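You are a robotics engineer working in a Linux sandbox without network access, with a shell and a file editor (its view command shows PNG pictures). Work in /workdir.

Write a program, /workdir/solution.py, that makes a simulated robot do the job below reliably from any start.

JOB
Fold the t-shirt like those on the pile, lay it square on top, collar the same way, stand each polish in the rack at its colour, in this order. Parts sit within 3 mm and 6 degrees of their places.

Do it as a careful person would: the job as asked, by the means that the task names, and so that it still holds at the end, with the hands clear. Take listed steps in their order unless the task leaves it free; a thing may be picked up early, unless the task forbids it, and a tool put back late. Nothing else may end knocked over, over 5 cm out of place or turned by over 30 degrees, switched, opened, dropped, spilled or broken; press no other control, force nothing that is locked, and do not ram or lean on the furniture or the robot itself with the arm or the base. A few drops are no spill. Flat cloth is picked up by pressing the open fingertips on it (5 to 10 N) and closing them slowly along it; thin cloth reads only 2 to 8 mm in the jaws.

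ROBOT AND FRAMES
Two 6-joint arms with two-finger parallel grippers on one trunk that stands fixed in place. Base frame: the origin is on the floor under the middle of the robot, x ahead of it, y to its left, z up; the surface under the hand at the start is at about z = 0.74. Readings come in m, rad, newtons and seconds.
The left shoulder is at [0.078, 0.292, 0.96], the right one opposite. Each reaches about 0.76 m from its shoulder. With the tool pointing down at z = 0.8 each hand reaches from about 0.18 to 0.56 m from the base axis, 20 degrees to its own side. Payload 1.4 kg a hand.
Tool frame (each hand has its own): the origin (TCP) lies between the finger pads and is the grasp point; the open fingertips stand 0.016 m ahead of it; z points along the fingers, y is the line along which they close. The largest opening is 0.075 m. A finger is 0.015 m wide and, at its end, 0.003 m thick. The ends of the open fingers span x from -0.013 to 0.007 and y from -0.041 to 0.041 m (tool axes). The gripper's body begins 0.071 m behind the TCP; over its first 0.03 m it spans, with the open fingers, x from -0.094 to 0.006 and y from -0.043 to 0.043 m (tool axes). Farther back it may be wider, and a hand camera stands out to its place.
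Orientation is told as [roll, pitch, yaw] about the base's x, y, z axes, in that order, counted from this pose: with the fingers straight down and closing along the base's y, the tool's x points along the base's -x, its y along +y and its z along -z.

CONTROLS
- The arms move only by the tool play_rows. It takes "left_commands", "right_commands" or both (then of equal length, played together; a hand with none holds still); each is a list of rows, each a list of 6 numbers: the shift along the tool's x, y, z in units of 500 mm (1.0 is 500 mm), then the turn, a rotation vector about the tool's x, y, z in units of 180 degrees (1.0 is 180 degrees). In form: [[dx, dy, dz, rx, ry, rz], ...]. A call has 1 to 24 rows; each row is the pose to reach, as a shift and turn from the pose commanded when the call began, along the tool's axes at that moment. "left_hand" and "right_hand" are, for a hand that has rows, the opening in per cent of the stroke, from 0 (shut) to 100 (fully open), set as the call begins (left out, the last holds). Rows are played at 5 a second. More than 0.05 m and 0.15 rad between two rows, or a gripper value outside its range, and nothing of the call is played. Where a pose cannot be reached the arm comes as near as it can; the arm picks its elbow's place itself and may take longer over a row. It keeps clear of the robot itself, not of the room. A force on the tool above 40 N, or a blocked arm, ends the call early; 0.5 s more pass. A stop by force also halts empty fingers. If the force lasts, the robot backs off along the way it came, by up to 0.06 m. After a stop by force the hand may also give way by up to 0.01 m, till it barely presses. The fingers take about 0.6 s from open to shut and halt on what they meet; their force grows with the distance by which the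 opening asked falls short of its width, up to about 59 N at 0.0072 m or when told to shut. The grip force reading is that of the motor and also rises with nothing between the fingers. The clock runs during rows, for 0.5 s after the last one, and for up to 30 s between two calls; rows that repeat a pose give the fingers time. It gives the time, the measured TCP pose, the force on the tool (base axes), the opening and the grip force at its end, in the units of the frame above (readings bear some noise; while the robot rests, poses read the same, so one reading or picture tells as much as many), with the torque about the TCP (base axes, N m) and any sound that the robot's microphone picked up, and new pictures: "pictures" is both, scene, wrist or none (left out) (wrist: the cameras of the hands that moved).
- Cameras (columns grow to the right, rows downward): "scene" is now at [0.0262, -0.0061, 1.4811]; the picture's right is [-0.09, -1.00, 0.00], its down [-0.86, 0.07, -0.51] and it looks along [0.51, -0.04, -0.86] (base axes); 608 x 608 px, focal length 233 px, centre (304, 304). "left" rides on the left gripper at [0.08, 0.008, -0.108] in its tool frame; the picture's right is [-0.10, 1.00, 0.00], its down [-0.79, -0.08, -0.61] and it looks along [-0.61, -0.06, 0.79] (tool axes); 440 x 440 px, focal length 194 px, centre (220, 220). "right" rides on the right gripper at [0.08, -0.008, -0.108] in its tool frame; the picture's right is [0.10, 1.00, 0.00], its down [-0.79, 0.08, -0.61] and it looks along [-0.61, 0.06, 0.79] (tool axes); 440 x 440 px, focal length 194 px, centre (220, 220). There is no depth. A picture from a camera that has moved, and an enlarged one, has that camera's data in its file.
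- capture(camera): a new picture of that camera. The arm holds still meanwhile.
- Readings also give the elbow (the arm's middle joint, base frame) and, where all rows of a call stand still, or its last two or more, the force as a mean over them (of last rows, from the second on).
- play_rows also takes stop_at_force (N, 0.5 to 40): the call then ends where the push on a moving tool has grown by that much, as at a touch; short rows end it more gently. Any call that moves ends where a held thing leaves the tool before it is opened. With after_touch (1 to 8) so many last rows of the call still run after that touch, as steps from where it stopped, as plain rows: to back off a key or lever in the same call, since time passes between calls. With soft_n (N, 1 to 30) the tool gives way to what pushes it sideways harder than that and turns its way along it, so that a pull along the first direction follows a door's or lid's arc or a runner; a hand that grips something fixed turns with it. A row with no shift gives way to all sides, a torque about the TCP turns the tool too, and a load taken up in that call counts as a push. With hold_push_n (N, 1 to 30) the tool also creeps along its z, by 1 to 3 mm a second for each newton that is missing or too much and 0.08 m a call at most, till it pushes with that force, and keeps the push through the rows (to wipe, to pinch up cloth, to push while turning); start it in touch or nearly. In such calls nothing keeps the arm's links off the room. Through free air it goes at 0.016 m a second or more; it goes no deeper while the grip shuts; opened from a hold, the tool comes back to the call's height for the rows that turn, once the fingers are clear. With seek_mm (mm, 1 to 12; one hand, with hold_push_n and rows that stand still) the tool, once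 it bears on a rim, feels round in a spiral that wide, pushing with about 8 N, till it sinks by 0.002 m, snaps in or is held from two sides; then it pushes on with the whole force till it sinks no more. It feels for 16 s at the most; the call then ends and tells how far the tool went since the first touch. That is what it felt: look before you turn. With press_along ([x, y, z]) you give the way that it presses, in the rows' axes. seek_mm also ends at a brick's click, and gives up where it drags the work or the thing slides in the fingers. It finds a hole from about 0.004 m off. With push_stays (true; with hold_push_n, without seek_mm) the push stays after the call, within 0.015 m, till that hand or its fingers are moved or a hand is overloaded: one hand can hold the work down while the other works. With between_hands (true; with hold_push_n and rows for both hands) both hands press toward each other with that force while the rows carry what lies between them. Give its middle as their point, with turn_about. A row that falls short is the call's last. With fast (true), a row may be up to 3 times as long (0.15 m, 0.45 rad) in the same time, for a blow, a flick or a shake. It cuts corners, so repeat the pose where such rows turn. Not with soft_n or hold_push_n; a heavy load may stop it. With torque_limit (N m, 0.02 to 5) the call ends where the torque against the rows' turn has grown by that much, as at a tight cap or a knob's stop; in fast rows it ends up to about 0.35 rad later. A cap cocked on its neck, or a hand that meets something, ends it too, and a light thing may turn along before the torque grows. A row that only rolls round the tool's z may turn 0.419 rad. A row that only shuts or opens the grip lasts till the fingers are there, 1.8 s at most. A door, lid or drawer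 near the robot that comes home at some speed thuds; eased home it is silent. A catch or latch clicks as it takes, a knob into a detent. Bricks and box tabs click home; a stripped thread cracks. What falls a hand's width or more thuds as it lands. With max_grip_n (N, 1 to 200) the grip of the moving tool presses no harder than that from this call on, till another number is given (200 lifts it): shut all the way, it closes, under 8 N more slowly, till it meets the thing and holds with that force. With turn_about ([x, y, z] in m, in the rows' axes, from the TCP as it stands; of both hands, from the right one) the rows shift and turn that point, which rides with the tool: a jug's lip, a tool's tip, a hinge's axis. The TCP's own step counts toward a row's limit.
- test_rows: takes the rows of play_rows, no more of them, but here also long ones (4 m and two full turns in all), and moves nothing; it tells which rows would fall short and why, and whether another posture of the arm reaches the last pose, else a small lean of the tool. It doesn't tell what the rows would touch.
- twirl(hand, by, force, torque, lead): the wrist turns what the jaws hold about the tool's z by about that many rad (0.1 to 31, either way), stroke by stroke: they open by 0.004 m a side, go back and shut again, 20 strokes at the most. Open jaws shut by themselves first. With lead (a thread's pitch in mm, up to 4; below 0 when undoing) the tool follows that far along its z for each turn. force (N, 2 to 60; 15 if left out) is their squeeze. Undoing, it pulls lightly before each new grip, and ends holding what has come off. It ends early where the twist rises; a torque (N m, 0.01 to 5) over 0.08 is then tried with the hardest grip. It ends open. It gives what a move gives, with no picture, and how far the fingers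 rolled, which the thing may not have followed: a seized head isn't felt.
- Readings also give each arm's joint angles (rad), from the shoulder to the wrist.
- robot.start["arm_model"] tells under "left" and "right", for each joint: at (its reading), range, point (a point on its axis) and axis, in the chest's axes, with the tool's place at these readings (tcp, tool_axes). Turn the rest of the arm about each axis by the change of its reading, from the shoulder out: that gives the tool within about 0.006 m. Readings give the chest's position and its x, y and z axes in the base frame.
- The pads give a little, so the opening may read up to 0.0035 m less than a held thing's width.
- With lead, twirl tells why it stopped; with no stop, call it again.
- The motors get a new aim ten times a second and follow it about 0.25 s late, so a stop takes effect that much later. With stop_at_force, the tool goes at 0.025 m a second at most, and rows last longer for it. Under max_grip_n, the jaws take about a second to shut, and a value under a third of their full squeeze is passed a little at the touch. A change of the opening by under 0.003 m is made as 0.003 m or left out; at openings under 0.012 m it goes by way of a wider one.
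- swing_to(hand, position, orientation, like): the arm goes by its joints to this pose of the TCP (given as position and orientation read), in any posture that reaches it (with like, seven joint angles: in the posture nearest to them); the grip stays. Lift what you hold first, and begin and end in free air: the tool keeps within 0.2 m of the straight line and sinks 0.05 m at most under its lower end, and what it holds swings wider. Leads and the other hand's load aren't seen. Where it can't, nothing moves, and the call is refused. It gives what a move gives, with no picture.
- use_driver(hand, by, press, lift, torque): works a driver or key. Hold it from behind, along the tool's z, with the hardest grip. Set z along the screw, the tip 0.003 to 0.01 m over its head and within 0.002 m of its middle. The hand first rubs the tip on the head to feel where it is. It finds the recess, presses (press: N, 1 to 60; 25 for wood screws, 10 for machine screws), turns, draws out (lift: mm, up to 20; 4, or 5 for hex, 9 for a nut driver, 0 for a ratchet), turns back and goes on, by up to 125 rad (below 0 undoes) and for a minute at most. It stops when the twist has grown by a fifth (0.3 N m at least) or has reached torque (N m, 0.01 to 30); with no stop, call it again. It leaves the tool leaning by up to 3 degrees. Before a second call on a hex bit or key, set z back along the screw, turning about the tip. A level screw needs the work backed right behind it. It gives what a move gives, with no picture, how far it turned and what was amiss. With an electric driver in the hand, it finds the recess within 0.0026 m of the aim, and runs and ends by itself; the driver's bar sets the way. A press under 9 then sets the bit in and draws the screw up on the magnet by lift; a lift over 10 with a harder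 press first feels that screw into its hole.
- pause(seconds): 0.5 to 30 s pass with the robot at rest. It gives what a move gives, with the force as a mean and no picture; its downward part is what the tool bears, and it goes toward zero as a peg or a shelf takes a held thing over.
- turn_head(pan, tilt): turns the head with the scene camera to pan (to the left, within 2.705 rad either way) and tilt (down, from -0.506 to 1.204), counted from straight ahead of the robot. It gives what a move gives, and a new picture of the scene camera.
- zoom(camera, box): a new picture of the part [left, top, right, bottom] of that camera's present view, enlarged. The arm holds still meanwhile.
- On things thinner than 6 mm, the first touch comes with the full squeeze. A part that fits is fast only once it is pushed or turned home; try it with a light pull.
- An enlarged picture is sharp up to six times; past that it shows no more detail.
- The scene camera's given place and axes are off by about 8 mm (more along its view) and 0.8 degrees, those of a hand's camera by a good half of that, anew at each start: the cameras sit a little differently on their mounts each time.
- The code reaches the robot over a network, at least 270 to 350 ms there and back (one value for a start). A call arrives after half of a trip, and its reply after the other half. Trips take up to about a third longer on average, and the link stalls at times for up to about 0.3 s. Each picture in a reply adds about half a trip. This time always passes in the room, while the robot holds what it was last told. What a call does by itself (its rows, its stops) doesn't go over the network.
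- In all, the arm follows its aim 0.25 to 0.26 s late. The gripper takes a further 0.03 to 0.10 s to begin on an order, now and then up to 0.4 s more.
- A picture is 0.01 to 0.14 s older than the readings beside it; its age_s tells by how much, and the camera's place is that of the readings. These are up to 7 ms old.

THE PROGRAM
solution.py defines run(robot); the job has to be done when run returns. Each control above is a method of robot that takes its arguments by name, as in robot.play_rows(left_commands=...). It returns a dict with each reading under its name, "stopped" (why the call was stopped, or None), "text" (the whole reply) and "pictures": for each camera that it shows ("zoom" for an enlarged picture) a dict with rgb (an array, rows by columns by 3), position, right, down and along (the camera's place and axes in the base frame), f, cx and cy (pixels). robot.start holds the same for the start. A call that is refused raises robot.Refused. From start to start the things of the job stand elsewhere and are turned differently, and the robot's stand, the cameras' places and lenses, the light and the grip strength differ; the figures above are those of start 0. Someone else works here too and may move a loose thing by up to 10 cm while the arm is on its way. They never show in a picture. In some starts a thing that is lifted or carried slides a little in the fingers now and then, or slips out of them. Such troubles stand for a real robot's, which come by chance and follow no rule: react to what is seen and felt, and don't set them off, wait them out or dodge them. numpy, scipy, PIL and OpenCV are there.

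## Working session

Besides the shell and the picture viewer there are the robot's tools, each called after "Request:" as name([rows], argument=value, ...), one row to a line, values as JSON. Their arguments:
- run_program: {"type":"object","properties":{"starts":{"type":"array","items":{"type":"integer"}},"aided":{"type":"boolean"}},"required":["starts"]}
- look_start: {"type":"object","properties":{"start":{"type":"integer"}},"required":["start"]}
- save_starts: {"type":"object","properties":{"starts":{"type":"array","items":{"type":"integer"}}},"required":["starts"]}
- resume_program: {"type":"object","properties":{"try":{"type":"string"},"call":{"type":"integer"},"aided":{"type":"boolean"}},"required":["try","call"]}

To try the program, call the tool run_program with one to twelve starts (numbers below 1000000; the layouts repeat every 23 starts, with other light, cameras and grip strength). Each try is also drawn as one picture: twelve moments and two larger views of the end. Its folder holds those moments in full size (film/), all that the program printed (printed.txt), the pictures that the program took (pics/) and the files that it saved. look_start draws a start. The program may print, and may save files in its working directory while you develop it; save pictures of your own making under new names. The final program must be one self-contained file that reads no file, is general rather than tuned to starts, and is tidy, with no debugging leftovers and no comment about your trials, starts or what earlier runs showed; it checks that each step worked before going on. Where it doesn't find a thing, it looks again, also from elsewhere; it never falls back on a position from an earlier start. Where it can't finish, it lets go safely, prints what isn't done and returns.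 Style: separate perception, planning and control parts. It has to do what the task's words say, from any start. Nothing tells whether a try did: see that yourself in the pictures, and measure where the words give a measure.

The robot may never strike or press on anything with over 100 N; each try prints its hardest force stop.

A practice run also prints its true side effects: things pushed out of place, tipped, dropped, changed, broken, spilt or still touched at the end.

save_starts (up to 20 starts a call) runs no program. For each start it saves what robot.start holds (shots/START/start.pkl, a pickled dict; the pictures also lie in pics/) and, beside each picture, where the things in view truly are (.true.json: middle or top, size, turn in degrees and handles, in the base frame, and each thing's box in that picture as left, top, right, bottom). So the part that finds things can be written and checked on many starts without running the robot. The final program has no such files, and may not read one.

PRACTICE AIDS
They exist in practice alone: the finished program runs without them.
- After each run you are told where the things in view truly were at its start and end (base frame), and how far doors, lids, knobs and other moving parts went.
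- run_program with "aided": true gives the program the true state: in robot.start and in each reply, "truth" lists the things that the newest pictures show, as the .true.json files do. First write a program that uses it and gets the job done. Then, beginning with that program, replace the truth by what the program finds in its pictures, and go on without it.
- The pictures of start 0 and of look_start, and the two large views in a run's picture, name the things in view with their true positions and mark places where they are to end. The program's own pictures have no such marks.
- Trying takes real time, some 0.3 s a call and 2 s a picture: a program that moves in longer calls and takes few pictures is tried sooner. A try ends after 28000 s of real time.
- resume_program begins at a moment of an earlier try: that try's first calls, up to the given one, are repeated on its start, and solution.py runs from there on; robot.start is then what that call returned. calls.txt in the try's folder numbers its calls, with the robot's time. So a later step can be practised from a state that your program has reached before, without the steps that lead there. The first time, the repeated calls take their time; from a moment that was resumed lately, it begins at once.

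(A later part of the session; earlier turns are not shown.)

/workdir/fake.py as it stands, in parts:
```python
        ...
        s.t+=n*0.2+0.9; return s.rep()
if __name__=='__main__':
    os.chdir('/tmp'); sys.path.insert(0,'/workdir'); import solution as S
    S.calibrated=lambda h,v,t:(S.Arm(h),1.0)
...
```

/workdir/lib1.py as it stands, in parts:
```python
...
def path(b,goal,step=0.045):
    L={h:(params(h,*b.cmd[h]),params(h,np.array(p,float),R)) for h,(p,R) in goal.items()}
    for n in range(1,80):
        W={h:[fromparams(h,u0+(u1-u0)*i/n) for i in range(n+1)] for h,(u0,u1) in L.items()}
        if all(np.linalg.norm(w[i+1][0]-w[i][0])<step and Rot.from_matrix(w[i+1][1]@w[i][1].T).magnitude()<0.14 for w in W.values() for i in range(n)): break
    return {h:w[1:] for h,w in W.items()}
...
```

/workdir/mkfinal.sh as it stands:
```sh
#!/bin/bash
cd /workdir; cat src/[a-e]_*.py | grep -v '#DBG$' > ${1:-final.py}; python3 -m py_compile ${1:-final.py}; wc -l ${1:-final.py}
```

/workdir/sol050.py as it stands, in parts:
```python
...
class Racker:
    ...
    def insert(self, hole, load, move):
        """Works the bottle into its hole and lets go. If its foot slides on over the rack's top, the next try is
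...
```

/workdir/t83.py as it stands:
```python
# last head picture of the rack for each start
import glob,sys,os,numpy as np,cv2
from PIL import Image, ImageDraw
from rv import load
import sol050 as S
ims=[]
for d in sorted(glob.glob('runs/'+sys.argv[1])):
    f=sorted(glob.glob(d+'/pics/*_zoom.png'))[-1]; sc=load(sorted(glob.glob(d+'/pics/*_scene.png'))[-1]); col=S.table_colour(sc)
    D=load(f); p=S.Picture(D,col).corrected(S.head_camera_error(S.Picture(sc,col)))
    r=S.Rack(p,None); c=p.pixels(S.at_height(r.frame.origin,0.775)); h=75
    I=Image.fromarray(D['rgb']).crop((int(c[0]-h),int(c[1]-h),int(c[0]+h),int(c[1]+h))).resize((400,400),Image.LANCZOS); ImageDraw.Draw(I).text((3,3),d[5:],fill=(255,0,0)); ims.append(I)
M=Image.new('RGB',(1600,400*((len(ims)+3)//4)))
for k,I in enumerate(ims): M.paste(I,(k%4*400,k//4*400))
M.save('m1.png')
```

```bash
cd /workdir && cat src/b_polish.py
```

```text
RACK_TOP, RACK_SIZE, CORNERS = TABLE + 0.02, np.array([0.15, 0.11]), [(1, 1), (-1, 1), (-1, -1), (1, -1)]
HOLES = np.array([(0.05, 0.032), (0.0, 0.032), (-0.05, 0.032), (0.025, -0.0202), (-0.025, -0.0202)])
DOTS, HOLE_RADIUS, HOLE_DEPTH, DOT_RADIUS = HOLES - (0.0, 0.0225), 0.0126, 0.01, 0.006
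BOTTLE_HEIGHT, BOTTLE_RADIUS, CAP_RADIUS, LABEL = 0.052, 0.012, 0.0075, (0.0118, 0.0212)
BOTTLE_SPREAD = np.array([0.003, 0.003, 0.003, 0.025, 0.025, 0.0])
POLISH_AREA = Frame((0.48, 0.25), 0), 0.34, 0.33


def hue(colours):
    return normalised(np.nan_to_num(colours, nan=1.0) + np.float32(0.05))


def peaks(scores, apart, least):
    """The cells of a map that are the highest within so many cells, the highest first."""
    cells = np.argwhere((scores == ndimage.maximum_filter(scores, 2 * apart + 1)) & (scores > least))
    return [tuple(cell) for cell in sorted(cells, key=lambda cell: -scores[tuple(cell)])]


def spot_kernel(spots, radius, angle, step):
    """A filter that takes the mean over round spots on the rack, turned by angle."""
    reach = int(0.09 / step)
    kernel = np.zeros((2 * reach + 1,) * 2, np.float32)
    for row, column in np.rint(Frame((0, 0), angle).to_base(spots) / step).astype(int) + reach:
        cv2.circle(kernel, (int(column), int(row)), round(radius / step), 1, -1)
    return kernel / kernel.sum()


def search_rack(picture, area, last):
    """The frame that covers no bare table and in which holes and dots stand out from the wood in the rack's
    pattern, and how well they do. As bottles hide the pattern, the frame where the rack was last seen is favoured."""
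    step = 0.002
    places = grid(*area, step)
    colours = np.nan_to_num(picture.colours(at_height(places, RACK_TOP)), nan=1.0)
    wood = cv2.medianBlur(np.clip(128 * colours, 0, 255).astype(np.uint8), 25) / np.float32(128)
    painted = np.minimum(length(hue(colours) - hue(wood)) / 0.12, 1)
    unlike = np.maximum(painted, np.clip(3 - 3 * length(colours) / (length(wood) + 0.01), 0, 1))
    table = np.float32(length(hue(colours) - hue(np.ones(3))) < 0.03)
    bare = np.r_[HOLES + (0.025, 0), HOLES - (0.025, 0), DOTS + (0.013, 0), DOTS - (0.013, 0)]
    border, _ = outline_points((RACK_SIZE / 2 - 0.006) * CORNERS, 0.005, 0.0)
    found = []
    for angle in range(0, 360, 4):
        dots, holes, between, edge = (spot_kernel(spots, radius, angle, step) for spots, radius in
                                      ((DOTS, 0.003), (HOLES, 0.009), (bare, 0.002), (border, 0.002)))
        scores = (cv2.filter2D(painted, -1, 0.5 * dots) + cv2.filter2D(unlike, -1, 0.5 * holes - between)
                  - cv2.filter2D(table, -1, edge))
        if last and abs(wrap(angle - last.angle)) < 10:
            scores += 0.2 * (length(places - last.origin) < 0.012)
        cell = np.unravel_index(scores.argmax(), scores.shape)
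        found.append((Frame(places[cell], angle + area[0].angle), scores[cell]))
    return max(found, key=lambda pair: pair[1])


def rings(middles, radius, angles):
    """Points on level circles, with the tangent at each."""
    points = np.reshape(middles, (-1, 1, 3)) + at_height(radius * unit(angles), 0.0)
    return points.reshape(-1, 3), np.tile(at_height(unit(angles + 90), 0.0), (len(points), 1))


def joined(parts):
    return tuple(np.concatenate(column) for column in zip(*parts))


def rack_outline(sides=False):
    """Points and tangents on the rims of the holes and dots, and if asked on the edges of the rack's top."""
    points, normals = outline_points(RACK_SIZE / 2 * CORNERS, 0.007, 0.01)
    return joined([rings(at_height(HOLES, 0.0), HOLE_RADIUS, np.arange(0, 360, 12)),
                   rings(at_height(DOTS, 0.0007), DOT_RADIUS, np.arange(0, 360, 15))]
                  + [(at_height(points, 0.0), np.cross(UP, at_height(normals, 0.0)))] * sides)


def bottle_outline(viewpoint):
    """The edges of a bottle's foot, label and cap, and its sides, as seen from a point in its own axes."""
    facing, label = bearing(viewpoint), BOTTLE_RADIUS + 0.0003
    edges = (0.0004, BOTTLE_RADIUS - 0.0007, 21), (LABEL[0], label, 11), (LABEL[1], label, 11), (0.03, CAP_RADIUS, 11)
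    parts = [rings(height * UP, radius, facing + np.linspace(-65, 65, count)) for height, radius, count in edges]
    parts.append(rings(BOTTLE_HEIGHT * UP, CAP_RADIUS - 0.001, facing + np.linspace(135, 225, 7)))
    for radius, heights in ((BOTTLE_RADIUS, (0.003, 0.009)), (label, (0.013, 0.02)), (CAP_RADIUS, (0.032, 0.0355))):
        graze = np.degrees(np.arccos(radius / length(viewpoint[:2])))
        sides, _ = rings(np.outer(np.linspace(*heights, 7), UP), radius, facing + np.array([-graze, graze]))
        parts.append((sides, np.tile(UP, (len(sides), 1))))
    return joined(parts)


def edge_planes(picture, points, tangents, reach):
    """Looks for the edge within reach of each point of an outline.

    Gives which points have one, and the normals of the planes through the camera that touch those edges."""
    rays = points - picture.position
    across = normalised(np.cross(tangents, rays))
    pixel = length(rays).mean() / picture.focal
    blur, offsets = max(pixel, reach / 6), np.linspace(-1.5 * reach, 1.5 * reach, 61)
    lines = rays[:, None] + offsets[:, None] * across[:, None]
    colours = np.mean([picture.colours(picture.position + lines + along * tangents[:, None])
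                       for along in np.linspace(-0.0006, 0.0006, 5)], 0)
    sigma = blur / (offsets[1] - offsets[0])
    slopes = ndimage.gaussian_filter1d(hue(colours) * 2 + np.sqrt(colours), sigma, axis=1, order=1, mode="nearest")
    steps = np.nan_to_num(2.5 * sigma * length(slopes))
    summit = (steps >= ndimage.maximum_filter1d(steps, 5, axis=1)) & (abs(offsets) <= reach) & (steps > 0.025)
    best = (summit * np.sqrt(steps) * np.exp(-0.5 * (offsets / reach) ** 2)).argmax(1)
    rows = np.nonzero(summit.any(1))[0]
    return rows, normalised(np.cross(tangents[rows], lines[rows, best[rows]]))


def fit_outline(picture, pose, outline, spread, reaches):
    """Moves a thing till its outline lies on edges in the picture; spread tells how far it is likely to be off.

    Gives its pose and the share of the outline that was found."""
    def moved(shares):
        return pose[0] + shares[:3] * spread[:3], turned(pose[1], shares[3:] * spread[3:])

    (points, tangents), shares = outline, np.zeros(6)
    for reach in reaches:
        place, axes = moved(shares)
        rows, planes = edge_planes(picture, place + points @ axes.T, tangents @ axes.T, reach)

        def misses(shares):
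            place, axes = moved(shares)
            return ((place + points[rows] @ axes.T - picture.position) * planes).sum(1) / (0.2 * reach)

        def residuals(shares):
            off = misses(shares)
            return np.r_[off / np.sqrt(1 + off ** 2 / 2), shares]

        shares = optimize.least_squares(residuals, shares, max_nfev=12).x
    return moved(shares), np.sum(abs(misses(shares)) < 2) / len(points)


def flat_pose(frame, z):
    return at_height(frame.origin, z), turned(np.eye(3), np.radians(frame.angle) * UP)


def rim_of(rack, hole):
    """The middle of a hole's rim, given the rack's pose."""
    return rack[0] + rack[1] @ np.r_[HOLES[hole], 0.0]


class Rack:
    """The rack's frame, and how much of its outline was seen there."""

    def __init__(self, picture, last=None):
        frame, self.likeness = search_rack(picture, POLISH_AREA, last)
        (place, axes), _ = fit_outline(picture, flat_pose(frame, RACK_TOP), rack_outline(),
                                       np.array([0.01, 0.01, 0, 0, 0, 0.1]), (0.005, 0.003, 0.002))
        self.frame = Frame(place, bearing(axes[:, 0]))
        self.seats = at_height(self.frame.to_base(HOLES), RACK_TOP - HOLE_DEPTH)
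        self.colours = picture.colours(at_height(self.frame.to_base(DOTS), RACK_TOP)[None])[0]

    def covers(self, place, margin=0.0):
        return (abs(self.frame.to_local(place)) < RACK_SIZE / 2 + margin).all(-1)


def find_bottles(picture):
    """The bottles, told by their white caps and the bare table beside them: place, colour and score of each."""
    places = grid(*POLISH_AREA, 0.002)
    away = unit(bearing(places - picture.position[:2]))

    def seen(beyond, aside, height):
        return picture.colours(at_height(places + beyond * away + aside * away[..., ::-1] * (-1, 1), TABLE + height))

    def white(*where):
        colours = np.nan_to_num(seen(*where))
        return np.clip(6 * (colours[..., 2] - colours[..., 0]), 0, 1) * (colours[..., 0] > 0.7)

    def unlike_table(*where):
        return np.minimum(length(np.nan_to_num(seen(*where), nan=1.0) - 1) / 0.4, 1)

    cap = np.mean([white(0, aside, height) for aside in (-0.0045, 0.0045) for height in (0.036, 0.045, 0.053)], 0)
    round_cap = np.mean([white(0, -0.0115, 0.048), white(0, 0.0115, 0.048), white(0.008, 0, 0.056)], 0)
    body = np.mean([unlike_table(0, aside, height) for aside in (-0.009, 0.009) for height in (0.004, 0.024)], 0)
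    beside = np.nan_to_num([seen(*(0.026 * unit(angle)), 0) for angle in range(60, 301, 30)])
    bare = np.mean((greenness(beside) < 0.1) & (beside[..., 2] < beside[..., 0] + 0.08) & (beside[..., 0] > 0.35), 0)
    scores = ndimage.gaussian_filter(cap - 0.7 * round_cap + 0.5 * (body - 1) - 2 * np.maximum(0, 0.3 - bare), 1)
    shoulder = np.median([seen(-0.011, aside, 0.0255) for aside in (-0.004, 0, 0.004)], 0)
    return [(at_height(places[cell], TABLE), shoulder[cell], scores[cell]) for cell in peaks(scores, 10, 0.55)]


def in_sight(picture, points, balls):
    """Which points are in the picture and not hidden by balls, given as rows of middle and radius."""
    pixels = picture.pixels(points)
    rays, middles = normalised(points - picture.position), balls[:, :3] - picture.position
    nearer = rays @ middles.T < length(points - picture.position)[:, None]
    hidden = nearer & (length(np.cross(rays[:, None], middles)) < balls[:, 3])
    return ((pixels > 8) & (pixels < picture.rgb.shape[0] - 8)).all(1) & ~hidden.any(1)


def shifted_onto_edges(picture, pose, outline, shifts):
    """A thing's pose after the one of some shifts that brings most of its outline onto edges in the picture."""
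    points, tangents = pose[0] + outline[0] @ pose[1].T, outline[1] @ pose[1].T
    shades = hue(picture.rgb) * 2 + np.sqrt(picture.rgb)
    along = normalised(picture.pixels(points + 0.001 * tangents) - picture.pixels(points))
    pixels = picture.pixels(points + shifts[:, None]).astype(np.float32)
    right, down = (cv2.remap(ndimage.gaussian_filter(shades, (1.2, 1.2, 0), order), pixels, None, cv2.INTER_LINEAR)
                   for order in ((0, 1, 0), (1, 0, 0)))
    strengths = np.minimum(length(right * along[:, 1:] - down * along[:, :1]), 0.03)
    return pose[0] + shifts[strengths.sum(1).argmax()], pose[1]


def shifts_within(reaches, step):
    counts = [round(reach / step) for reach in reaches]
    return step * np.stack(np.meshgrid(*(np.arange(-count, count + 1) for count in counts)), -1).reshape(-1, 3)


def fit_bottle(picture, pose, reaches):
    """A bottle's pose within reach of a guess in x, y and z, and the share of its outline that was found."""
    outline = bottle_outline((picture.position - pose[0]) @ pose[1])
    ray = normalised(pose[0] + 0.02 * UP - picture.position)
    shifts = shifts_within(reaches, 0.001)
    if reaches[2]:
        shifts = shifts[abs(shifts @ ray) < 0.0006]
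    return fit_outline(picture, shifted_onto_edges(picture, pose, outline, shifts), outline, BOTTLE_SPREAD,
                       (0.002, 0.0012, 0.0006))


def refit_bottle(close_up, pose):
    outline = bottle_outline((close_up.position - pose[0]) @ pose[1])
    return fit_outline(close_up, pose, outline, BOTTLE_SPREAD, (0.003, 0.0015, 0.0006))


def fit_rack(picture, pose, balls, rise):
    """The rack's pose near a guess whose height may be off by rise, and the share that was found of what
    balls leave in sight of it."""
    def outline(pose):
        points, tangents = rack_outline(sides=True)
        seen = in_sight(picture, pose[0] + points @ pose[1].T, balls)
        return points[seen], tangents[seen]

    if len(outline(pose)[0]) < 30:
        return pose, 0.0
    pose = shifted_onto_edges(picture, pose, outline(pose), shifts_within((0.016, 0.016, rise), 0.0015))
    spread = np.array([0.003, 0.003, rise / 2, 0.02, 0.02, 0.02])
    return fit_outline(picture, pose, outline(pose), spread, (0.003, 0.002, 0.0012))


def hiding(hand, feet):
    """Balls that cover the fingers and the bottles with these feet."""
    return np.array([np.r_[backed(hand, back)[0], 0.016 + 0.4 * back] for back in (0.01, 0.03, 0.06)]
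                    + [np.r_[foot + height * UP, radius] for foot in feet
                       for height, radius in ((0.011, 0.0155), (0.022, 0.0145), (0.035, 0.011), (0.047, 0.012))])


def bottles_by_colour(picture, rack, colours):
    """Where the foot of each bottle that is seen stands, by the number of its hole."""
    found = find_bottles(picture)[:len(colours) + 2]
    if not found:
        return {}
    unlike = length(hue(colours)[:, None] - hue(np.array([bottle[1] for bottle in found])))
    feet = {}
    for hole, index in zip(*optimize.linear_sum_assignment(unlike - 0.5 * np.array([bottle[2] for bottle in found]))):
        if unlike[hole, index] < 0.2:
            cap = picture.pixels(found[index][0] + 0.044 * UP)
            seated, on_top = (at_height(picture.on_level(cap, z + 0.044), z) for z in (RACK_TOP - HOLE_DEPTH, RACK_TOP))
            feet[hole] = (seated if length(rack.seats - seated).min() < 0.007
                          else on_top if rack.covers(on_top) else found[index][0])
    return feet
```

```bash
cd /workdir && ./mkfinal.sh solution.py && cp solution.py sol051.py && cp -r src src_051 && diff sol050.py sol051.py; awk 'length>120{print FILENAME": "FNR}' solution.py; grep -n "log(\|keep(\|snap(\|DBG\|RECORD\|SHOTS\|open(" solution.py; python3 - <<'E'
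import sys; sys.path.insert(0,'/workdir')
import solution as S
seq=iter([0.02,-0.04,0.0]*5); S.flare=lambda *a: next(seq)
src=open('/workdir/fake.py').read().replace("import solution as S","S=sys.modules['solution']")
sys.argv=['fake','2']; exec(compile(src,'fake','exec'),{'__name__':'__main__'})
E
```

```text
1965 solution.py
500c500
<     return laid.near(pile, 0.025, 8) and overhang.max() < 0.025 and flare(picture, pile) < 0.017
---
>     return laid.near(pile, 0.025, 8) and overhang.max() < 0.025 and flare(picture, pile) < 0.015
905c905,906
<     OPENING, LINE, TAUT, HANG, AHEAD, STEP = 0.072, 0.11, 0.007, 0.38, 0.01, 0.03
---
>     OPENING, LINE, TAUT, HANG, STEP = 0.072, 0.11, 0.007, 0.38, 0.03
>     AIM = 0.01, -0.006  # ahead and to the left of the pile's middle
913c914
<         self.models, self.pile = models, pile.moved(self.AHEAD)
---
>         self.models, self.pile = models, pile.moved(*self.AIM)
1705c1706
<             if abs(flared) < 0.013 or not self.holding():
---
>             if abs(flared) < 0.009 or not self.holding():
start 2
Done: getting ready.
Done: making room for the shirt.
Done: folding the shirt onto the pile.
Done: leaving the pile in its place.
Done: standing the polishes in the rack.
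  time 316
```

Request:
run_program(starts=[5032,5033,5034,5035,5036,5037,5038,5039,5040,5041,5042,5043], aided=false)

```text
start 5032: the program ran to its end; ended at 612 s after 269 calls; force stops 0; side effects: none; picture: runs/051_start5032/film.png
truly, at the start (base frame, m): green t-shirt middle [0.474, -0.14, 0.742], its own corners (two of the hem, then the upper outer ends) [[0.214, 0.042, 0.742], [0.214, -0.322, 0.743], [0.601, -0.415, 0.743], [0.601, 0.134, 0.743]], the middle of its top edge [0.698, -0.14, 0.742], 100% lying open; party rack middle [0.579, 0.25, 0.75], turned 78.0 degrees; party polish middle [0.429, 0.138, 0.766], turned -58.0 degrees; party polish middle [0.435, 0.305, 0.766], turned 103.0 degrees; party polish middle [0.476, 0.39, 0.766], turned -174.0 degrees; party polish middle [0.459, 0.222, 0.766], turned -100.0 degrees; party polish middle [0.346, 0.136, 0.766], turned 132.0 degrees
truly, at the end (base frame, m): green t-shirt middle [0.415, -0.541, 0.795], its own corners (two of the hem, then the upper outer ends) [[0.527, -0.518, 0.783], [0.523, -0.563, 0.783], [0.44, -0.502, 0.782], [0.44, -0.587, 0.797]], the middle of its top edge [0.539, -0.553, 0.79], 27% lying open; party rack middle [0.572, 0.252, 0.75], turned 78.0 degrees; party polish middle [0.531, 0.209, 0.776], turned -46.0 degrees; party polish middle [0.541, 0.258, 0.776], turned 96.0 degrees; party polish middle [0.552, 0.307, 0.776], turned 174.0 degrees; party polish middle [0.587, 0.223, 0.776], turned -97.0 degrees; party polish middle [0.598, 0.272, 0.776], turned 168.0 degrees; folded green t-shirt middle [0.427, -0.545, 0.771], turned -91.0 degrees; folded green t-shirt middle [0.429, -0.547, 0.75], turned -92.0 degrees
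Done: getting ready.
Done: making room for the shirt.
Done: folding the shirt onto the pile.
Done: leaving the pile in its place.
Done: standing the polishes in the rack.

start 5033: the program ran to its end; ended at 555 s after 245 calls; force stops 0; side effects: none; picture: runs/051_start5033/film.png
truly, at the start (base frame, m): green t-shirt middle [0.524, -0.14, 0.742], its own corners (two of the hem, then the upper outer ends) [[0.264, 0.042, 0.742], [0.264, -0.322, 0.743], [0.651, -0.415, 0.743], [0.651, 0.134, 0.743]], the middle of its top edge [0.748, -0.14, 0.742], 100% lying open; party rack middle [0.645, 0.303, 0.75], turned 45.0 degrees; party polish middle [0.511, 0.094, 0.766], turned -128.0 degrees; party polish middle [0.496, 0.308, 0.766], turned 140.0 degrees; party polish middle [0.506, 0.374, 0.766], turned 141.0 degrees; party polish middle [0.403, 0.178, 0.766], turned -70.0 degrees; party polish middle [0.405, 0.322, 0.766], turned 109.0 degrees
truly, at the end (base frame, m): green t-shirt middle [0.451, -0.542, 0.795], its own corners (two of the hem, then the upper outer ends) [[0.55, -0.467, 0.783], [0.558, -0.544, 0.783], [0.466, -0.494, 0.782], [0.484, -0.547, 0.797]], the middle of its top edge [0.573, -0.54, 0.781], 27% lying open; party rack middle [0.632, 0.303, 0.75], turned 45.0 degrees; party polish middle [0.575, 0.29, 0.776], turned -94.0 degrees; party polish middle [0.61, 0.326, 0.776], turned 142.0 degrees; party polish middle [0.645, 0.361, 0.776], turned 136.0 degrees; party polish middle [0.63, 0.271, 0.776], turned -52.0 degrees; party polish middle [0.665, 0.306, 0.776], turned 107.0 degrees; folded green t-shirt middle [0.45, -0.54, 0.771], turned -83.0 degrees; folded green t-shirt middle [0.456, -0.538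, 0.75], turned -84.0 degrees
Done: getting ready.
Done: making room for the shirt.
Done: folding the shirt onto the pile.
Done: leaving the pile in its place.
Done: standing the polishes in the rack.

start 5034: the program ran to its end; ended at 585 s after 253 calls; force stops 0; side effects: none; picture: runs/051_start5034/film.png
truly, at the start (base frame, m): green t-shirt middle [0.474, -0.14, 0.742], its own corners (two of the hem, then the upper outer ends) [[0.214, 0.042, 0.742], [0.214, -0.322, 0.743], [0.601, -0.415, 0.743], [0.601, 0.134, 0.743]], the middle of its top edge [0.698, -0.14, 0.742], 100% lying open; party rack middle [0.663, 0.247, 0.75], turned -161.0 degrees; party polish middle [0.471, 0.17, 0.766], turned -73.0 degrees; party polish middle [0.527, 0.367, 0.766], turned 64.0 degrees; party polish middle [0.447, 0.334, 0.766], turned 60.0 degrees; party polish middle [0.36, 0.215, 0.766], turned 11.0 degrees; party polish middle [0.259, 0.102, 0.766], turned 85.0 degrees
truly, at the end (base frame, m): green t-shirt middle [0.403, -0.536, 0.796], its own corners (two of the hem, then the upper outer ends) [[0.464, -0.496, 0.786], [0.505, -0.572, 0.783], [0.437, -0.502, 0.783], [0.415, -0.552, 0.803]], the middle of its top edge [0.525, -0.537, 0.786], 28% lying open; party rack middle [0.648, 0.25, 0.75], turned -162.0 degrees; party polish middle [0.706, 0.236, 0.776], turned -31.0 degrees; party polish middle [0.657, 0.221, 0.776], turned 47.0 degrees; party polish middle [0.611, 0.205, 0.776], turned 46.0 degrees; party polish middle [0.666, 0.277, 0.776], turned 22.0 degrees; party polish middle [0.617, 0.262, 0.776], turned 137.0 degrees; folded green t-shirt middle [0.412, -0.54, 0.771], turned -91.0 degrees; folded green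 t-shirt middle [0.414, -0.54, 0.75], turned -92.0 degrees
Done: getting ready.
Done: making room for the shirt.
Done: folding the shirt onto the pile.
Done: leaving the pile in its place.
Done: standing the polishes in the rack.

start 5035: the program ran to its end; ended at 530 s after 243 calls; force stops 0; side effects: none; picture: runs/051_start5035/film.png
truly, at the start (base frame, m): green t-shirt middle [0.474, -0.14, 0.742], its own corners (two of the hem, then the upper outer ends) [[0.214, 0.042, 0.742], [0.214, -0.322, 0.743], [0.601, -0.415, 0.743], [0.601, 0.134, 0.743]], the middle of its top edge [0.698, -0.14, 0.742], 100% lying open; party rack middle [0.672, 0.248, 0.75], turned -43.0 degrees; party polish middle [0.379, 0.143, 0.766], turned -12.0 degrees; party polish middle [0.506, 0.242, 0.766], turned -39.0 degrees; party polish middle [0.481, 0.439, 0.766], turned -82.0 degrees; party polish middle [0.308, 0.111, 0.766], turned -116.0 degrees; party polish middle [0.492, 0.308, 0.766], turned 20.0 degrees; folded green t-shirt middle [0.352, -0.504, 0.771], turned -91.0 degrees
truly, at the end (base frame, m): green t-shirt middle [0.363, -0.508, 0.795], its own corners (two of the hem, then the upper outer ends) [[0.476, -0.471, 0.783], [0.48, -0.582, 0.777], [0.396, -0.476, 0.782], [0.38, -0.544, 0.798]], the middle of its top edge [0.483, -0.517, 0.789], 27% lying open; party rack middle [0.656, 0.25, 0.75], turned -42.0 degrees; party polish middle [0.639, 0.306, 0.776], turned 14.0 degrees; party polish middle [0.677, 0.273, 0.776], turned -34.0 degrees; party polish middle [0.713, 0.24, 0.776], turned -105.0 degrees; party polish middle [0.624, 0.251, 0.776], turned -73.0 degrees; party polish middle [0.661, 0.217, 0.776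], turned 12.0 degrees; folded green t-shirt middle [0.364, -0.504, 0.771], turned -93.0 degrees; folded green t-shirt middle [0.367, -0.507, 0.75], turned -93.0 degrees
Done: getting ready.
Done: making room for the shirt.
Done: folding the shirt onto the pile.
Done: leaving the pile in its place.
Done: standing the polishes in the rack.

start 5036: the program ran to its end; ended at 580 s after 251 calls; force stops 0; side effects: none; picture: runs/051_start5036/film.png
truly, at the start (base frame, m): green t-shirt middle [0.474, -0.14, 0.742], its own corners (two of the hem, then the upper outer ends) [[0.214, 0.042, 0.742], [0.214, -0.322, 0.743], [0.601, -0.415, 0.743], [0.601, 0.134, 0.743]], the middle of its top edge [0.698, -0.14, 0.742], 100% lying open; party rack middle [0.689, 0.251, 0.75], turned 78.0 degrees; party polish middle [0.377, 0.147, 0.766], turned -157.0 degrees; party polish middle [0.434, 0.32, 0.766], turned -172.0 degrees; party polish middle [0.265, 0.224, 0.766], turned -72.0 degrees; party polish middle [0.53, 0.247, 0.766], turned -96.0 degrees; party polish middle [0.465, 0.232, 0.766], turned -165.0 degrees
truly, at the end (base frame, m): green t-shirt middle [0.442, -0.555, 0.796], its own corners (two of the hem, then the upper outer ends) [[0.55, -0.529, 0.783], [0.555, -0.58, 0.783], [0.473, -0.521, 0.782], [0.455, -0.589, 0.807]], the middle of its top edge [0.562, -0.568, 0.788], 27% lying open; party rack middle [0.676, 0.255, 0.75], turned 80.0 degrees; party polish middle [0.637, 0.211, 0.776], turned -129.0 degrees; party polish middle [0.645, 0.26, 0.776], turned -180.0 degrees; party polish middle [0.654, 0.31, 0.776], turned 19.0 degrees; party polish middle [0.692, 0.227, 0.776], turned -95.0 degrees; party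 polish middle [0.7, 0.276, 0.776], turned -178.0 degrees; folded green t-shirt middle [0.452, -0.555, 0.771], turned -93.0 degrees; folded green t-shirt middle [0.454, -0.56, 0.75], turned -94.0 degrees
Done: getting ready.
Done: making room for the shirt.
Done: folding the shirt onto the pile.
Done: leaving the pile in its place.
Done: standing the polishes in the rack.

start 5037: the program ran to its end; ended at 696 s after 305 calls; force stops 0; side effects: none; picture: runs/051_start5037/film.png
truly, at the start (base frame, m): green t-shirt middle [0.524, -0.14, 0.742], its own corners (two of the hem, then the upper outer ends) [[0.264, 0.042, 0.742], [0.264, -0.322, 0.743], [0.651, -0.415, 0.743], [0.651, 0.134, 0.743]], the middle of its top edge [0.748, -0.14, 0.742], 100% lying open; party rack middle [0.665, 0.279, 0.75], turned -38.0 degrees; party polish middle [0.597, 0.154, 0.766], turned -81.0 degrees; party polish middle [0.514, 0.343, 0.766], turned 145.0 degrees; party polish middle [0.514, 0.15, 0.766], turned -52.0 degrees; party polish middle [0.415, 0.123, 0.766], turned -143.0 degrees; party polish middle [0.452, 0.228, 0.766], turned 179.0 degrees
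truly, at the end (base frame, m): green t-shirt middle [0.48, -0.569, 0.795], its own corners (two of the hem, then the upper outer ends) [[0.588, -0.517, 0.783], [0.572, -0.553, 0.783], [0.502, -0.539, 0.782], [0.533, -0.596, 0.802]], the middle of its top edge [0.598, -0.566, 0.783], 27% lying open; party rack middle [0.656, 0.279, 0.75], turned -36.0 degrees; party polish middle [0.633, 0.333, 0.776], turned -64.0 degrees; party polish middle [0.674, 0.304, 0.776], turned 141.0 degrees; party polish middle [0.714, 0.274, 0.776], turned -35.0 degrees; party polish middle [0.623, 0.277, 0.776], turned -121.0 degrees; party polish middle [0.663, 0.247, 0.776], turned -175.0 degrees; folded green t-shirt middle [0.488, -0.568, 0.771], turned -82.0 degrees; folded green t-shirt middle [0.493, -0.566, 0.75], turned -84.0 degrees
Done: getting ready.
Done: making room for the shirt.
Done: folding the shirt onto the pile.
Done: leaving the pile in its place.
Done: standing the polishes in the rack.

start 5038: the program ran to its end; ended at 573 s after 252 calls; force stops 0; side effects: none; picture: runs/051_start5038/film.png
truly, at the start (base frame, m): green t-shirt middle [0.474, -0.14, 0.742], its own corners (two of the hem, then the upper outer ends) [[0.214, 0.042, 0.742], [0.214, -0.322, 0.743], [0.601, -0.415, 0.743], [0.601, 0.134, 0.743]], the middle of its top edge [0.698, -0.14, 0.742], 100% lying open; party rack middle [0.635, 0.263, 0.75], turned -119.0 degrees; party polish middle [0.43, 0.134, 0.766], turned -119.0 degrees; party polish middle [0.46, 0.405, 0.766], turned -133.0 degrees; party polish middle [0.395, 0.313, 0.766], turned 53.0 degrees; party polish middle [0.4, 0.182, 0.766], turned -104.0 degrees; party polish middle [0.423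, 0.23, 0.766], turned 84.0 degrees
truly, at the end (base frame, m): green t-shirt middle [0.429, -0.568, 0.794], its own corners (two of the hem, then the upper outer ends) [[0.554, -0.565, 0.782], [0.53, -0.624, 0.783], [0.461, -0.527, 0.782], [0.442, -0.621, 0.796]], the middle of its top edge [0.541, -0.599, 0.791], 27% lying open; party rack middle [0.621, 0.264, 0.75], turned -120.0 degrees; party polish middle [0.672, 0.292, 0.776], turned -59.0 degrees; party polish middle [0.647, 0.249, 0.776], turned -154.0 degrees; party polish middle [0.622, 0.206, 0.776], turned 42.0 degrees; party polish middle [0.615, 0.297, 0.776], turned -96.0 degrees; party polish middle [0.59, 0.254, 0.776], turned 89.0 degrees; folded green t-shirt middle [0.431, -0.566, 0.771], turned -104.0 degrees; folded green t-shirt middle [0.433, -0.573, 0.75], turned -106.0 degrees
Done: getting ready.
Done: making room for the shirt.
Done: folding the shirt onto the pile.
Done: leaving the pile in its place.
Done: standing the polishes in the rack.

start 5039: the program ran to its end; ended at 639 s after 279 calls; force stops 0; side effects: none; picture: runs/051_start5039/film.png
truly, at the start (base frame, m): green t-shirt middle [0.524, -0.14, 0.742], its own corners (two of the hem, then the upper outer ends) [[0.264, 0.042, 0.742], [0.264, -0.322, 0.743], [0.651, -0.415, 0.743], [0.651, 0.134, 0.743]], the middle of its top edge [0.748, -0.14, 0.742], 100% lying open; party rack middle [0.618, 0.291, 0.75], turned 122.0 degrees; party polish middle [0.403, 0.13, 0.766], turned -125.0 degrees; party polish middle [0.461, 0.251, 0.766], turned -101.0 degrees; party polish middle [0.411, 0.31, 0.766], turned 132.0 degrees; party polish middle [0.454, 0.127, 0.766], turned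 166.0 degrees; party polish middle [0.299, 0.149, 0.766], turned 95.0 degrees
truly, at the end (base frame, m): green t-shirt middle [0.423, -0.562, 0.793], its own corners (two of the hem, then the upper outer ends) [[0.534, -0.539, 0.783], [0.538, -0.626, 0.775], [0.452, -0.523, 0.782], [0.445, -0.582, 0.799]], the middle of its top edge [0.54, -0.577, 0.788], 28% lying open; party rack middle [0.609, 0.291, 0.75], turned 121.0 degrees; party polish middle [0.608, 0.232, 0.776], turned -125.0 degrees; party polish middle [0.583, 0.275, 0.776], turned -86.0 degrees; party polish middle [0.557, 0.318, 0.776], turned 142.0 degrees; party polish middle [0.639, 0.28, 0.776], turned -172.0 degrees; party polish middle [0.614, 0.323, 0.776], turned 158.0 degrees; folded green t-shirt middle [0.419, -0.559, 0.771], turned -93.0 degrees; folded green t-shirt middle [0.421, -0.564, 0.75], turned -94.0 degrees
Done: getting ready.
Done: making room for the shirt.
Done: folding the shirt onto the pile.
Done: leaving the pile in its place.
Done: standing the polishes in the rack.

start 5040: the program ran to its end; ended at 618 s after 269 calls; force stops 0; side effects: none; picture: runs/051_start5040/film.png
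truly, at the start (base frame, m): green t-shirt middle [0.524, -0.19, 0.742], its own corners (two of the hem, then the upper outer ends) [[0.264, -0.008, 0.742], [0.264, -0.372, 0.743], [0.651, -0.465, 0.743], [0.651, 0.084, 0.743]], the middle of its top edge [0.748, -0.19, 0.742], 100% lying open; party rack middle [0.646, 0.189, 0.75], turned -76.0 degrees; party polish middle [0.464, 0.069, 0.766], turned 118.0 degrees; party polish middle [0.522, 0.242, 0.766], turned 92.0 degrees; party polish middle [0.411, 0.251, 0.766], turned 106.0 degrees; party polish middle [0.507, 0.193, 0.766], turned -79.0 degrees; party polish middle [0.322, 0.104, 0.766], turned -50.0 degrees
truly, at the end (base frame, m): green t-shirt middle [0.446, -0.595, 0.794], its own corners (two of the hem, then the upper outer ends) [[0.549, -0.591, 0.783], [0.562, -0.666, 0.782], [0.483, -0.555, 0.782], [0.46, -0.636, 0.792]], the middle of its top edge [0.562, -0.602, 0.792], 28% lying open; party rack middle [0.63, 0.193, 0.75], turned -75.0 degrees; party polish middle [0.646, 0.249, 0.776], turned 141.0 degrees; party polish middle [0.66, 0.2, 0.776], turned 21.0 degrees; party polish middle [0.672, 0.152, 0.776], turned 124.0 degrees; party polish middle [0.602, 0.212, 0.776], turned -75.0 degrees; party polish middle [0.615, 0.163, 0.776], turned -7.0 degrees; folded green t-shirt middle [0.448, -0.595, 0.771], turned -96.0 degrees; folded green t-shirt middle [0.45, -0.603, 0.75], turned -98.0 degrees
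Done: getting ready.
Done: making room for the shirt.
Done: folding the shirt onto the pile.
Done: leaving the pile in its place.
Done: standing the polishes in the rack.

start 5041: the program ran to its end; ended at 591 s after 268 calls; force stops 0; side effects: none; picture: runs/051_start5041/film.png
truly, at the start (base frame, m): green t-shirt middle [0.474, -0.19, 0.742], its own corners (two of the hem, then the upper outer ends) [[0.214, -0.008, 0.742], [0.214, -0.372, 0.743], [0.601, -0.465, 0.743], [0.601, 0.084, 0.743]], the middle of its top edge [0.698, -0.19, 0.742], 100% lying open; party rack middle [0.582, 0.183, 0.75], turned -103.0 degrees; party polish middle [0.456, 0.105, 0.766], turned 20.0 degrees; party polish middle [0.439, 0.251, 0.766], turned 99.0 degrees; party polish middle [0.379, 0.299, 0.766], turned -127.0 degrees; party polish middle [0.391, 0.199, 0.766], turned 173.0 degrees; party polish middle [0.296, 0.147, 0.766], turned 142.0 degrees
truly, at the end (base frame, m): green t-shirt middle [0.432, -0.612, 0.794], its own corners (two of the hem, then the upper outer ends) [[0.543, -0.613, 0.783], [0.527, -0.671, 0.783], [0.468, -0.594, 0.782], [0.454, -0.656, 0.8]], the middle of its top edge [0.547, -0.656, 0.793], 28% lying open; party rack middle [0.57, 0.185, 0.75], turned -104.0 degrees; party polish middle [0.612, 0.226, 0.776], turned 35.0 degrees; party polish middle [0.6, 0.178, 0.776], turned 93.0 degrees; party polish middle [0.588, 0.13, 0.776], turned -144.0 degrees; party polish middle [0.555, 0.215, 0.776], turned -179.0 degrees; party polish middle [0.544, 0.166, 0.776], turned 171.0 degrees; folded green t-shirt middle [0.438, -0.612, 0.771], turned -108.0 degrees; folded green t-shirt middle [0.439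, -0.619, 0.75], turned -108.0 degrees
Done: getting ready.
Done: making room for the shirt.
Done: folding the shirt onto the pile.
Done: leaving the pile in its place.
Done: standing the polishes in the rack.

start 5042: the program ran to its end; ended at 619 s after 285 calls; force stops 0; side effects: none; picture: runs/051_start5042/film.png
truly, at the start (base frame, m): green t-shirt middle [0.474, -0.14, 0.742], its own corners (two of the hem, then the upper outer ends) [[0.214, 0.042, 0.742], [0.214, -0.322, 0.743], [0.601, -0.414, 0.743], [0.601, 0.134, 0.743]], the middle of its top edge [0.698, -0.14, 0.742], 100% lying open; party rack middle [0.705, 0.308, 0.75], turned 113.0 degrees; party polish middle [0.353, 0.146, 0.766], turned -63.0 degrees; party polish middle [0.568, 0.283, 0.766], turned 169.0 degrees; party polish middle [0.23, 0.141, 0.766], turned 128.0 degrees; party polish middle [0.492, 0.352, 0.766], turned 132.0 degrees; party polish middle [0.48, 0.203, 0.766], turned 23.0 degrees
truly, at the end (base frame, m): green t-shirt middle [0.457, -0.58, 0.795], its own corners (two of the hem, then the upper outer ends) [[0.574, -0.591, 0.783], [0.552, -0.646, 0.783], [0.504, -0.556, 0.782], [0.463, -0.628, 0.797]], the middle of its top edge [0.562, -0.641, 0.792], 27% lying open; party rack middle [0.694, 0.31, 0.75], turned 115.0 degrees; party polish middle [0.687, 0.252, 0.776], turned -15.0 degrees; party polish middle [0.666, 0.297, 0.776], turned 172.0 degrees; party polish middle [0.645, 0.343, 0.776], turned -121.0 degrees; party polish middle [0.724, 0.296, 0.776], turned 117.0 degrees; party polish middle [0.703, 0.342, 0.776], turned 61.0 degrees; folded green t-shirt middle [0.458, -0.574, 0.771], turned -116.0 degrees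; folded green t-shirt middle [0.46, -0.572, 0.75], turned -118.0 degrees
Done: getting ready.
Done: making room for the shirt.
Done: folding the shirt onto the pile.
Done: leaving the pile in its place.
Done: standing the polishes in the rack.

start 5043: the program ran to its end; ended at 693 s after 309 calls; force stops 0; side effects: none; picture: runs/051_start5043/film.png
truly, at the start (base frame, m): green t-shirt middle [0.474, -0.14, 0.742], its own corners (two of the hem, then the upper outer ends) [[0.214, 0.042, 0.742], [0.214, -0.322, 0.743], [0.601, -0.415, 0.743], [0.601, 0.134, 0.743]], the middle of its top edge [0.698, -0.14, 0.742], 100% lying open; party rack middle [0.658, 0.25, 0.75], turned -2.0 degrees; party polish middle [0.483, 0.172, 0.766], turned 52.0 degrees; party polish middle [0.375, 0.39, 0.766], turned -83.0 degrees; party polish middle [0.322, 0.253, 0.766], turned 37.0 degrees; party polish middle [0.446, 0.102, 0.766], turned 98.0 degrees; party polish middle [0.302, 0.154, 0.766], turned -87.0 degrees
truly, at the end (base frame, m): green t-shirt middle [0.4, -0.567, 0.795], its own corners (two of the hem, then the upper outer ends) [[0.514, -0.57, 0.783], [0.497, -0.612, 0.783], [0.454, -0.565, 0.782], [0.395, -0.611, 0.802]], the middle of its top edge [0.516, -0.604, 0.788], 27% lying open; party rack middle [0.646, 0.252, 0.75], turned -2.0 degrees; party polish middle [0.597, 0.285, 0.776], turned 69.0 degrees; party polish middle [0.647, 0.284, 0.776], turned -102.0 degrees; party polish middle [0.696, 0.282, 0.776], turned 95.0 degrees; party polish middle [0.62, 0.232, 0.776], turned 118.0 degrees; party polish middle [0.671, 0.231, 0.776], turned -61.0 degrees; folded green t-shirt middle [0.403, -0.558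, 0.771], turned -106.0 degrees; folded green t-shirt middle [0.405, -0.564, 0.75], turned -108.0 degrees
Done: getting ready.
Done: making room for the shirt.
Done: folding the shirt onto the pile.
Done: leaving the pile in its place.
Done: standing the polishes in the rack.
```

```bash
cd /workdir && python3 t83.py '051_*' && cp m1.png m_rack.png && python3 t84.py '051_*' && python3 rv.py end '051_*'
```

```text
051_start5032 head flare [14, 2] wrist flare -3 pile [-120.  111. -105.   99.] shirt-pile [-4. 12.  0.  4.] print [-5.  1.] 0.2
051_start5033 head flare [3] wrist flare 0 pile [-121.  110. -105.   98.] shirt-pile [ 4. 24. -1. 10.] print [10. -8.] 0.9
051_start5034 head flare [3] wrist flare -9 pile [-122.  111. -107.   99.] shirt-pile [ 6. 15. -7.  6.] print [ 3. -1.] 4.4
051_start5035 head flare [3] wrist flare -1 pile [-121.  110. -106.   99.] shirt-pile [ 7. 26. -4.  8.] print [-1. -2.] 3.8
051_start5036 head flare [-3] wrist flare 0 pile [-121.  111. -106.   99.] shirt-pile [-3. 11.  3.  5.] print [-2. -4.] 2.9
051_start5037 head flare [7] wrist flare 2 pile [-123.  111. -107.   99.] shirt-pile [-0.  7. -1. 11.] print [ 5. -5.] -1.5
051_start5038 head flare [17, 9] wrist flare 8 pile [-121.  110. -106.   99.] shirt-pile [ 6. 21. -6.  3.] print [-1. -5.] 3.2
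051_start5039 head flare [-8] wrist flare -9 pile [-122.  109. -105.  100.] shirt-pile [ 5. 30. -4.  7.] print [ 2. -6.] 0.5
051_start5040 head flare [9, 5] wrist flare -2 pile [-121.  110. -106.   99.] shirt-pile [ 0. 17.  4.  8.] print [-1.  2.] 4.3
051_start5041 head flare [3] wrist flare -1 pile [-120.  112. -106.   99.] shirt-pile [-1. 19. -3. 11.] print [ 2. -4.] 1.0
051_start5042 head flare [0] wrist flare -3 pile [-124.  109. -105.   99.] shirt-pile [ 5. 20.  2.  3.] print [-0. -6.] 1.0
051_start5043 head flare [-4] wrist flare -9 pile [-124.  110. -106.   98.] shirt-pile [ 5. 21.  1.  1.] print [ 5. -2.] 4.0
```

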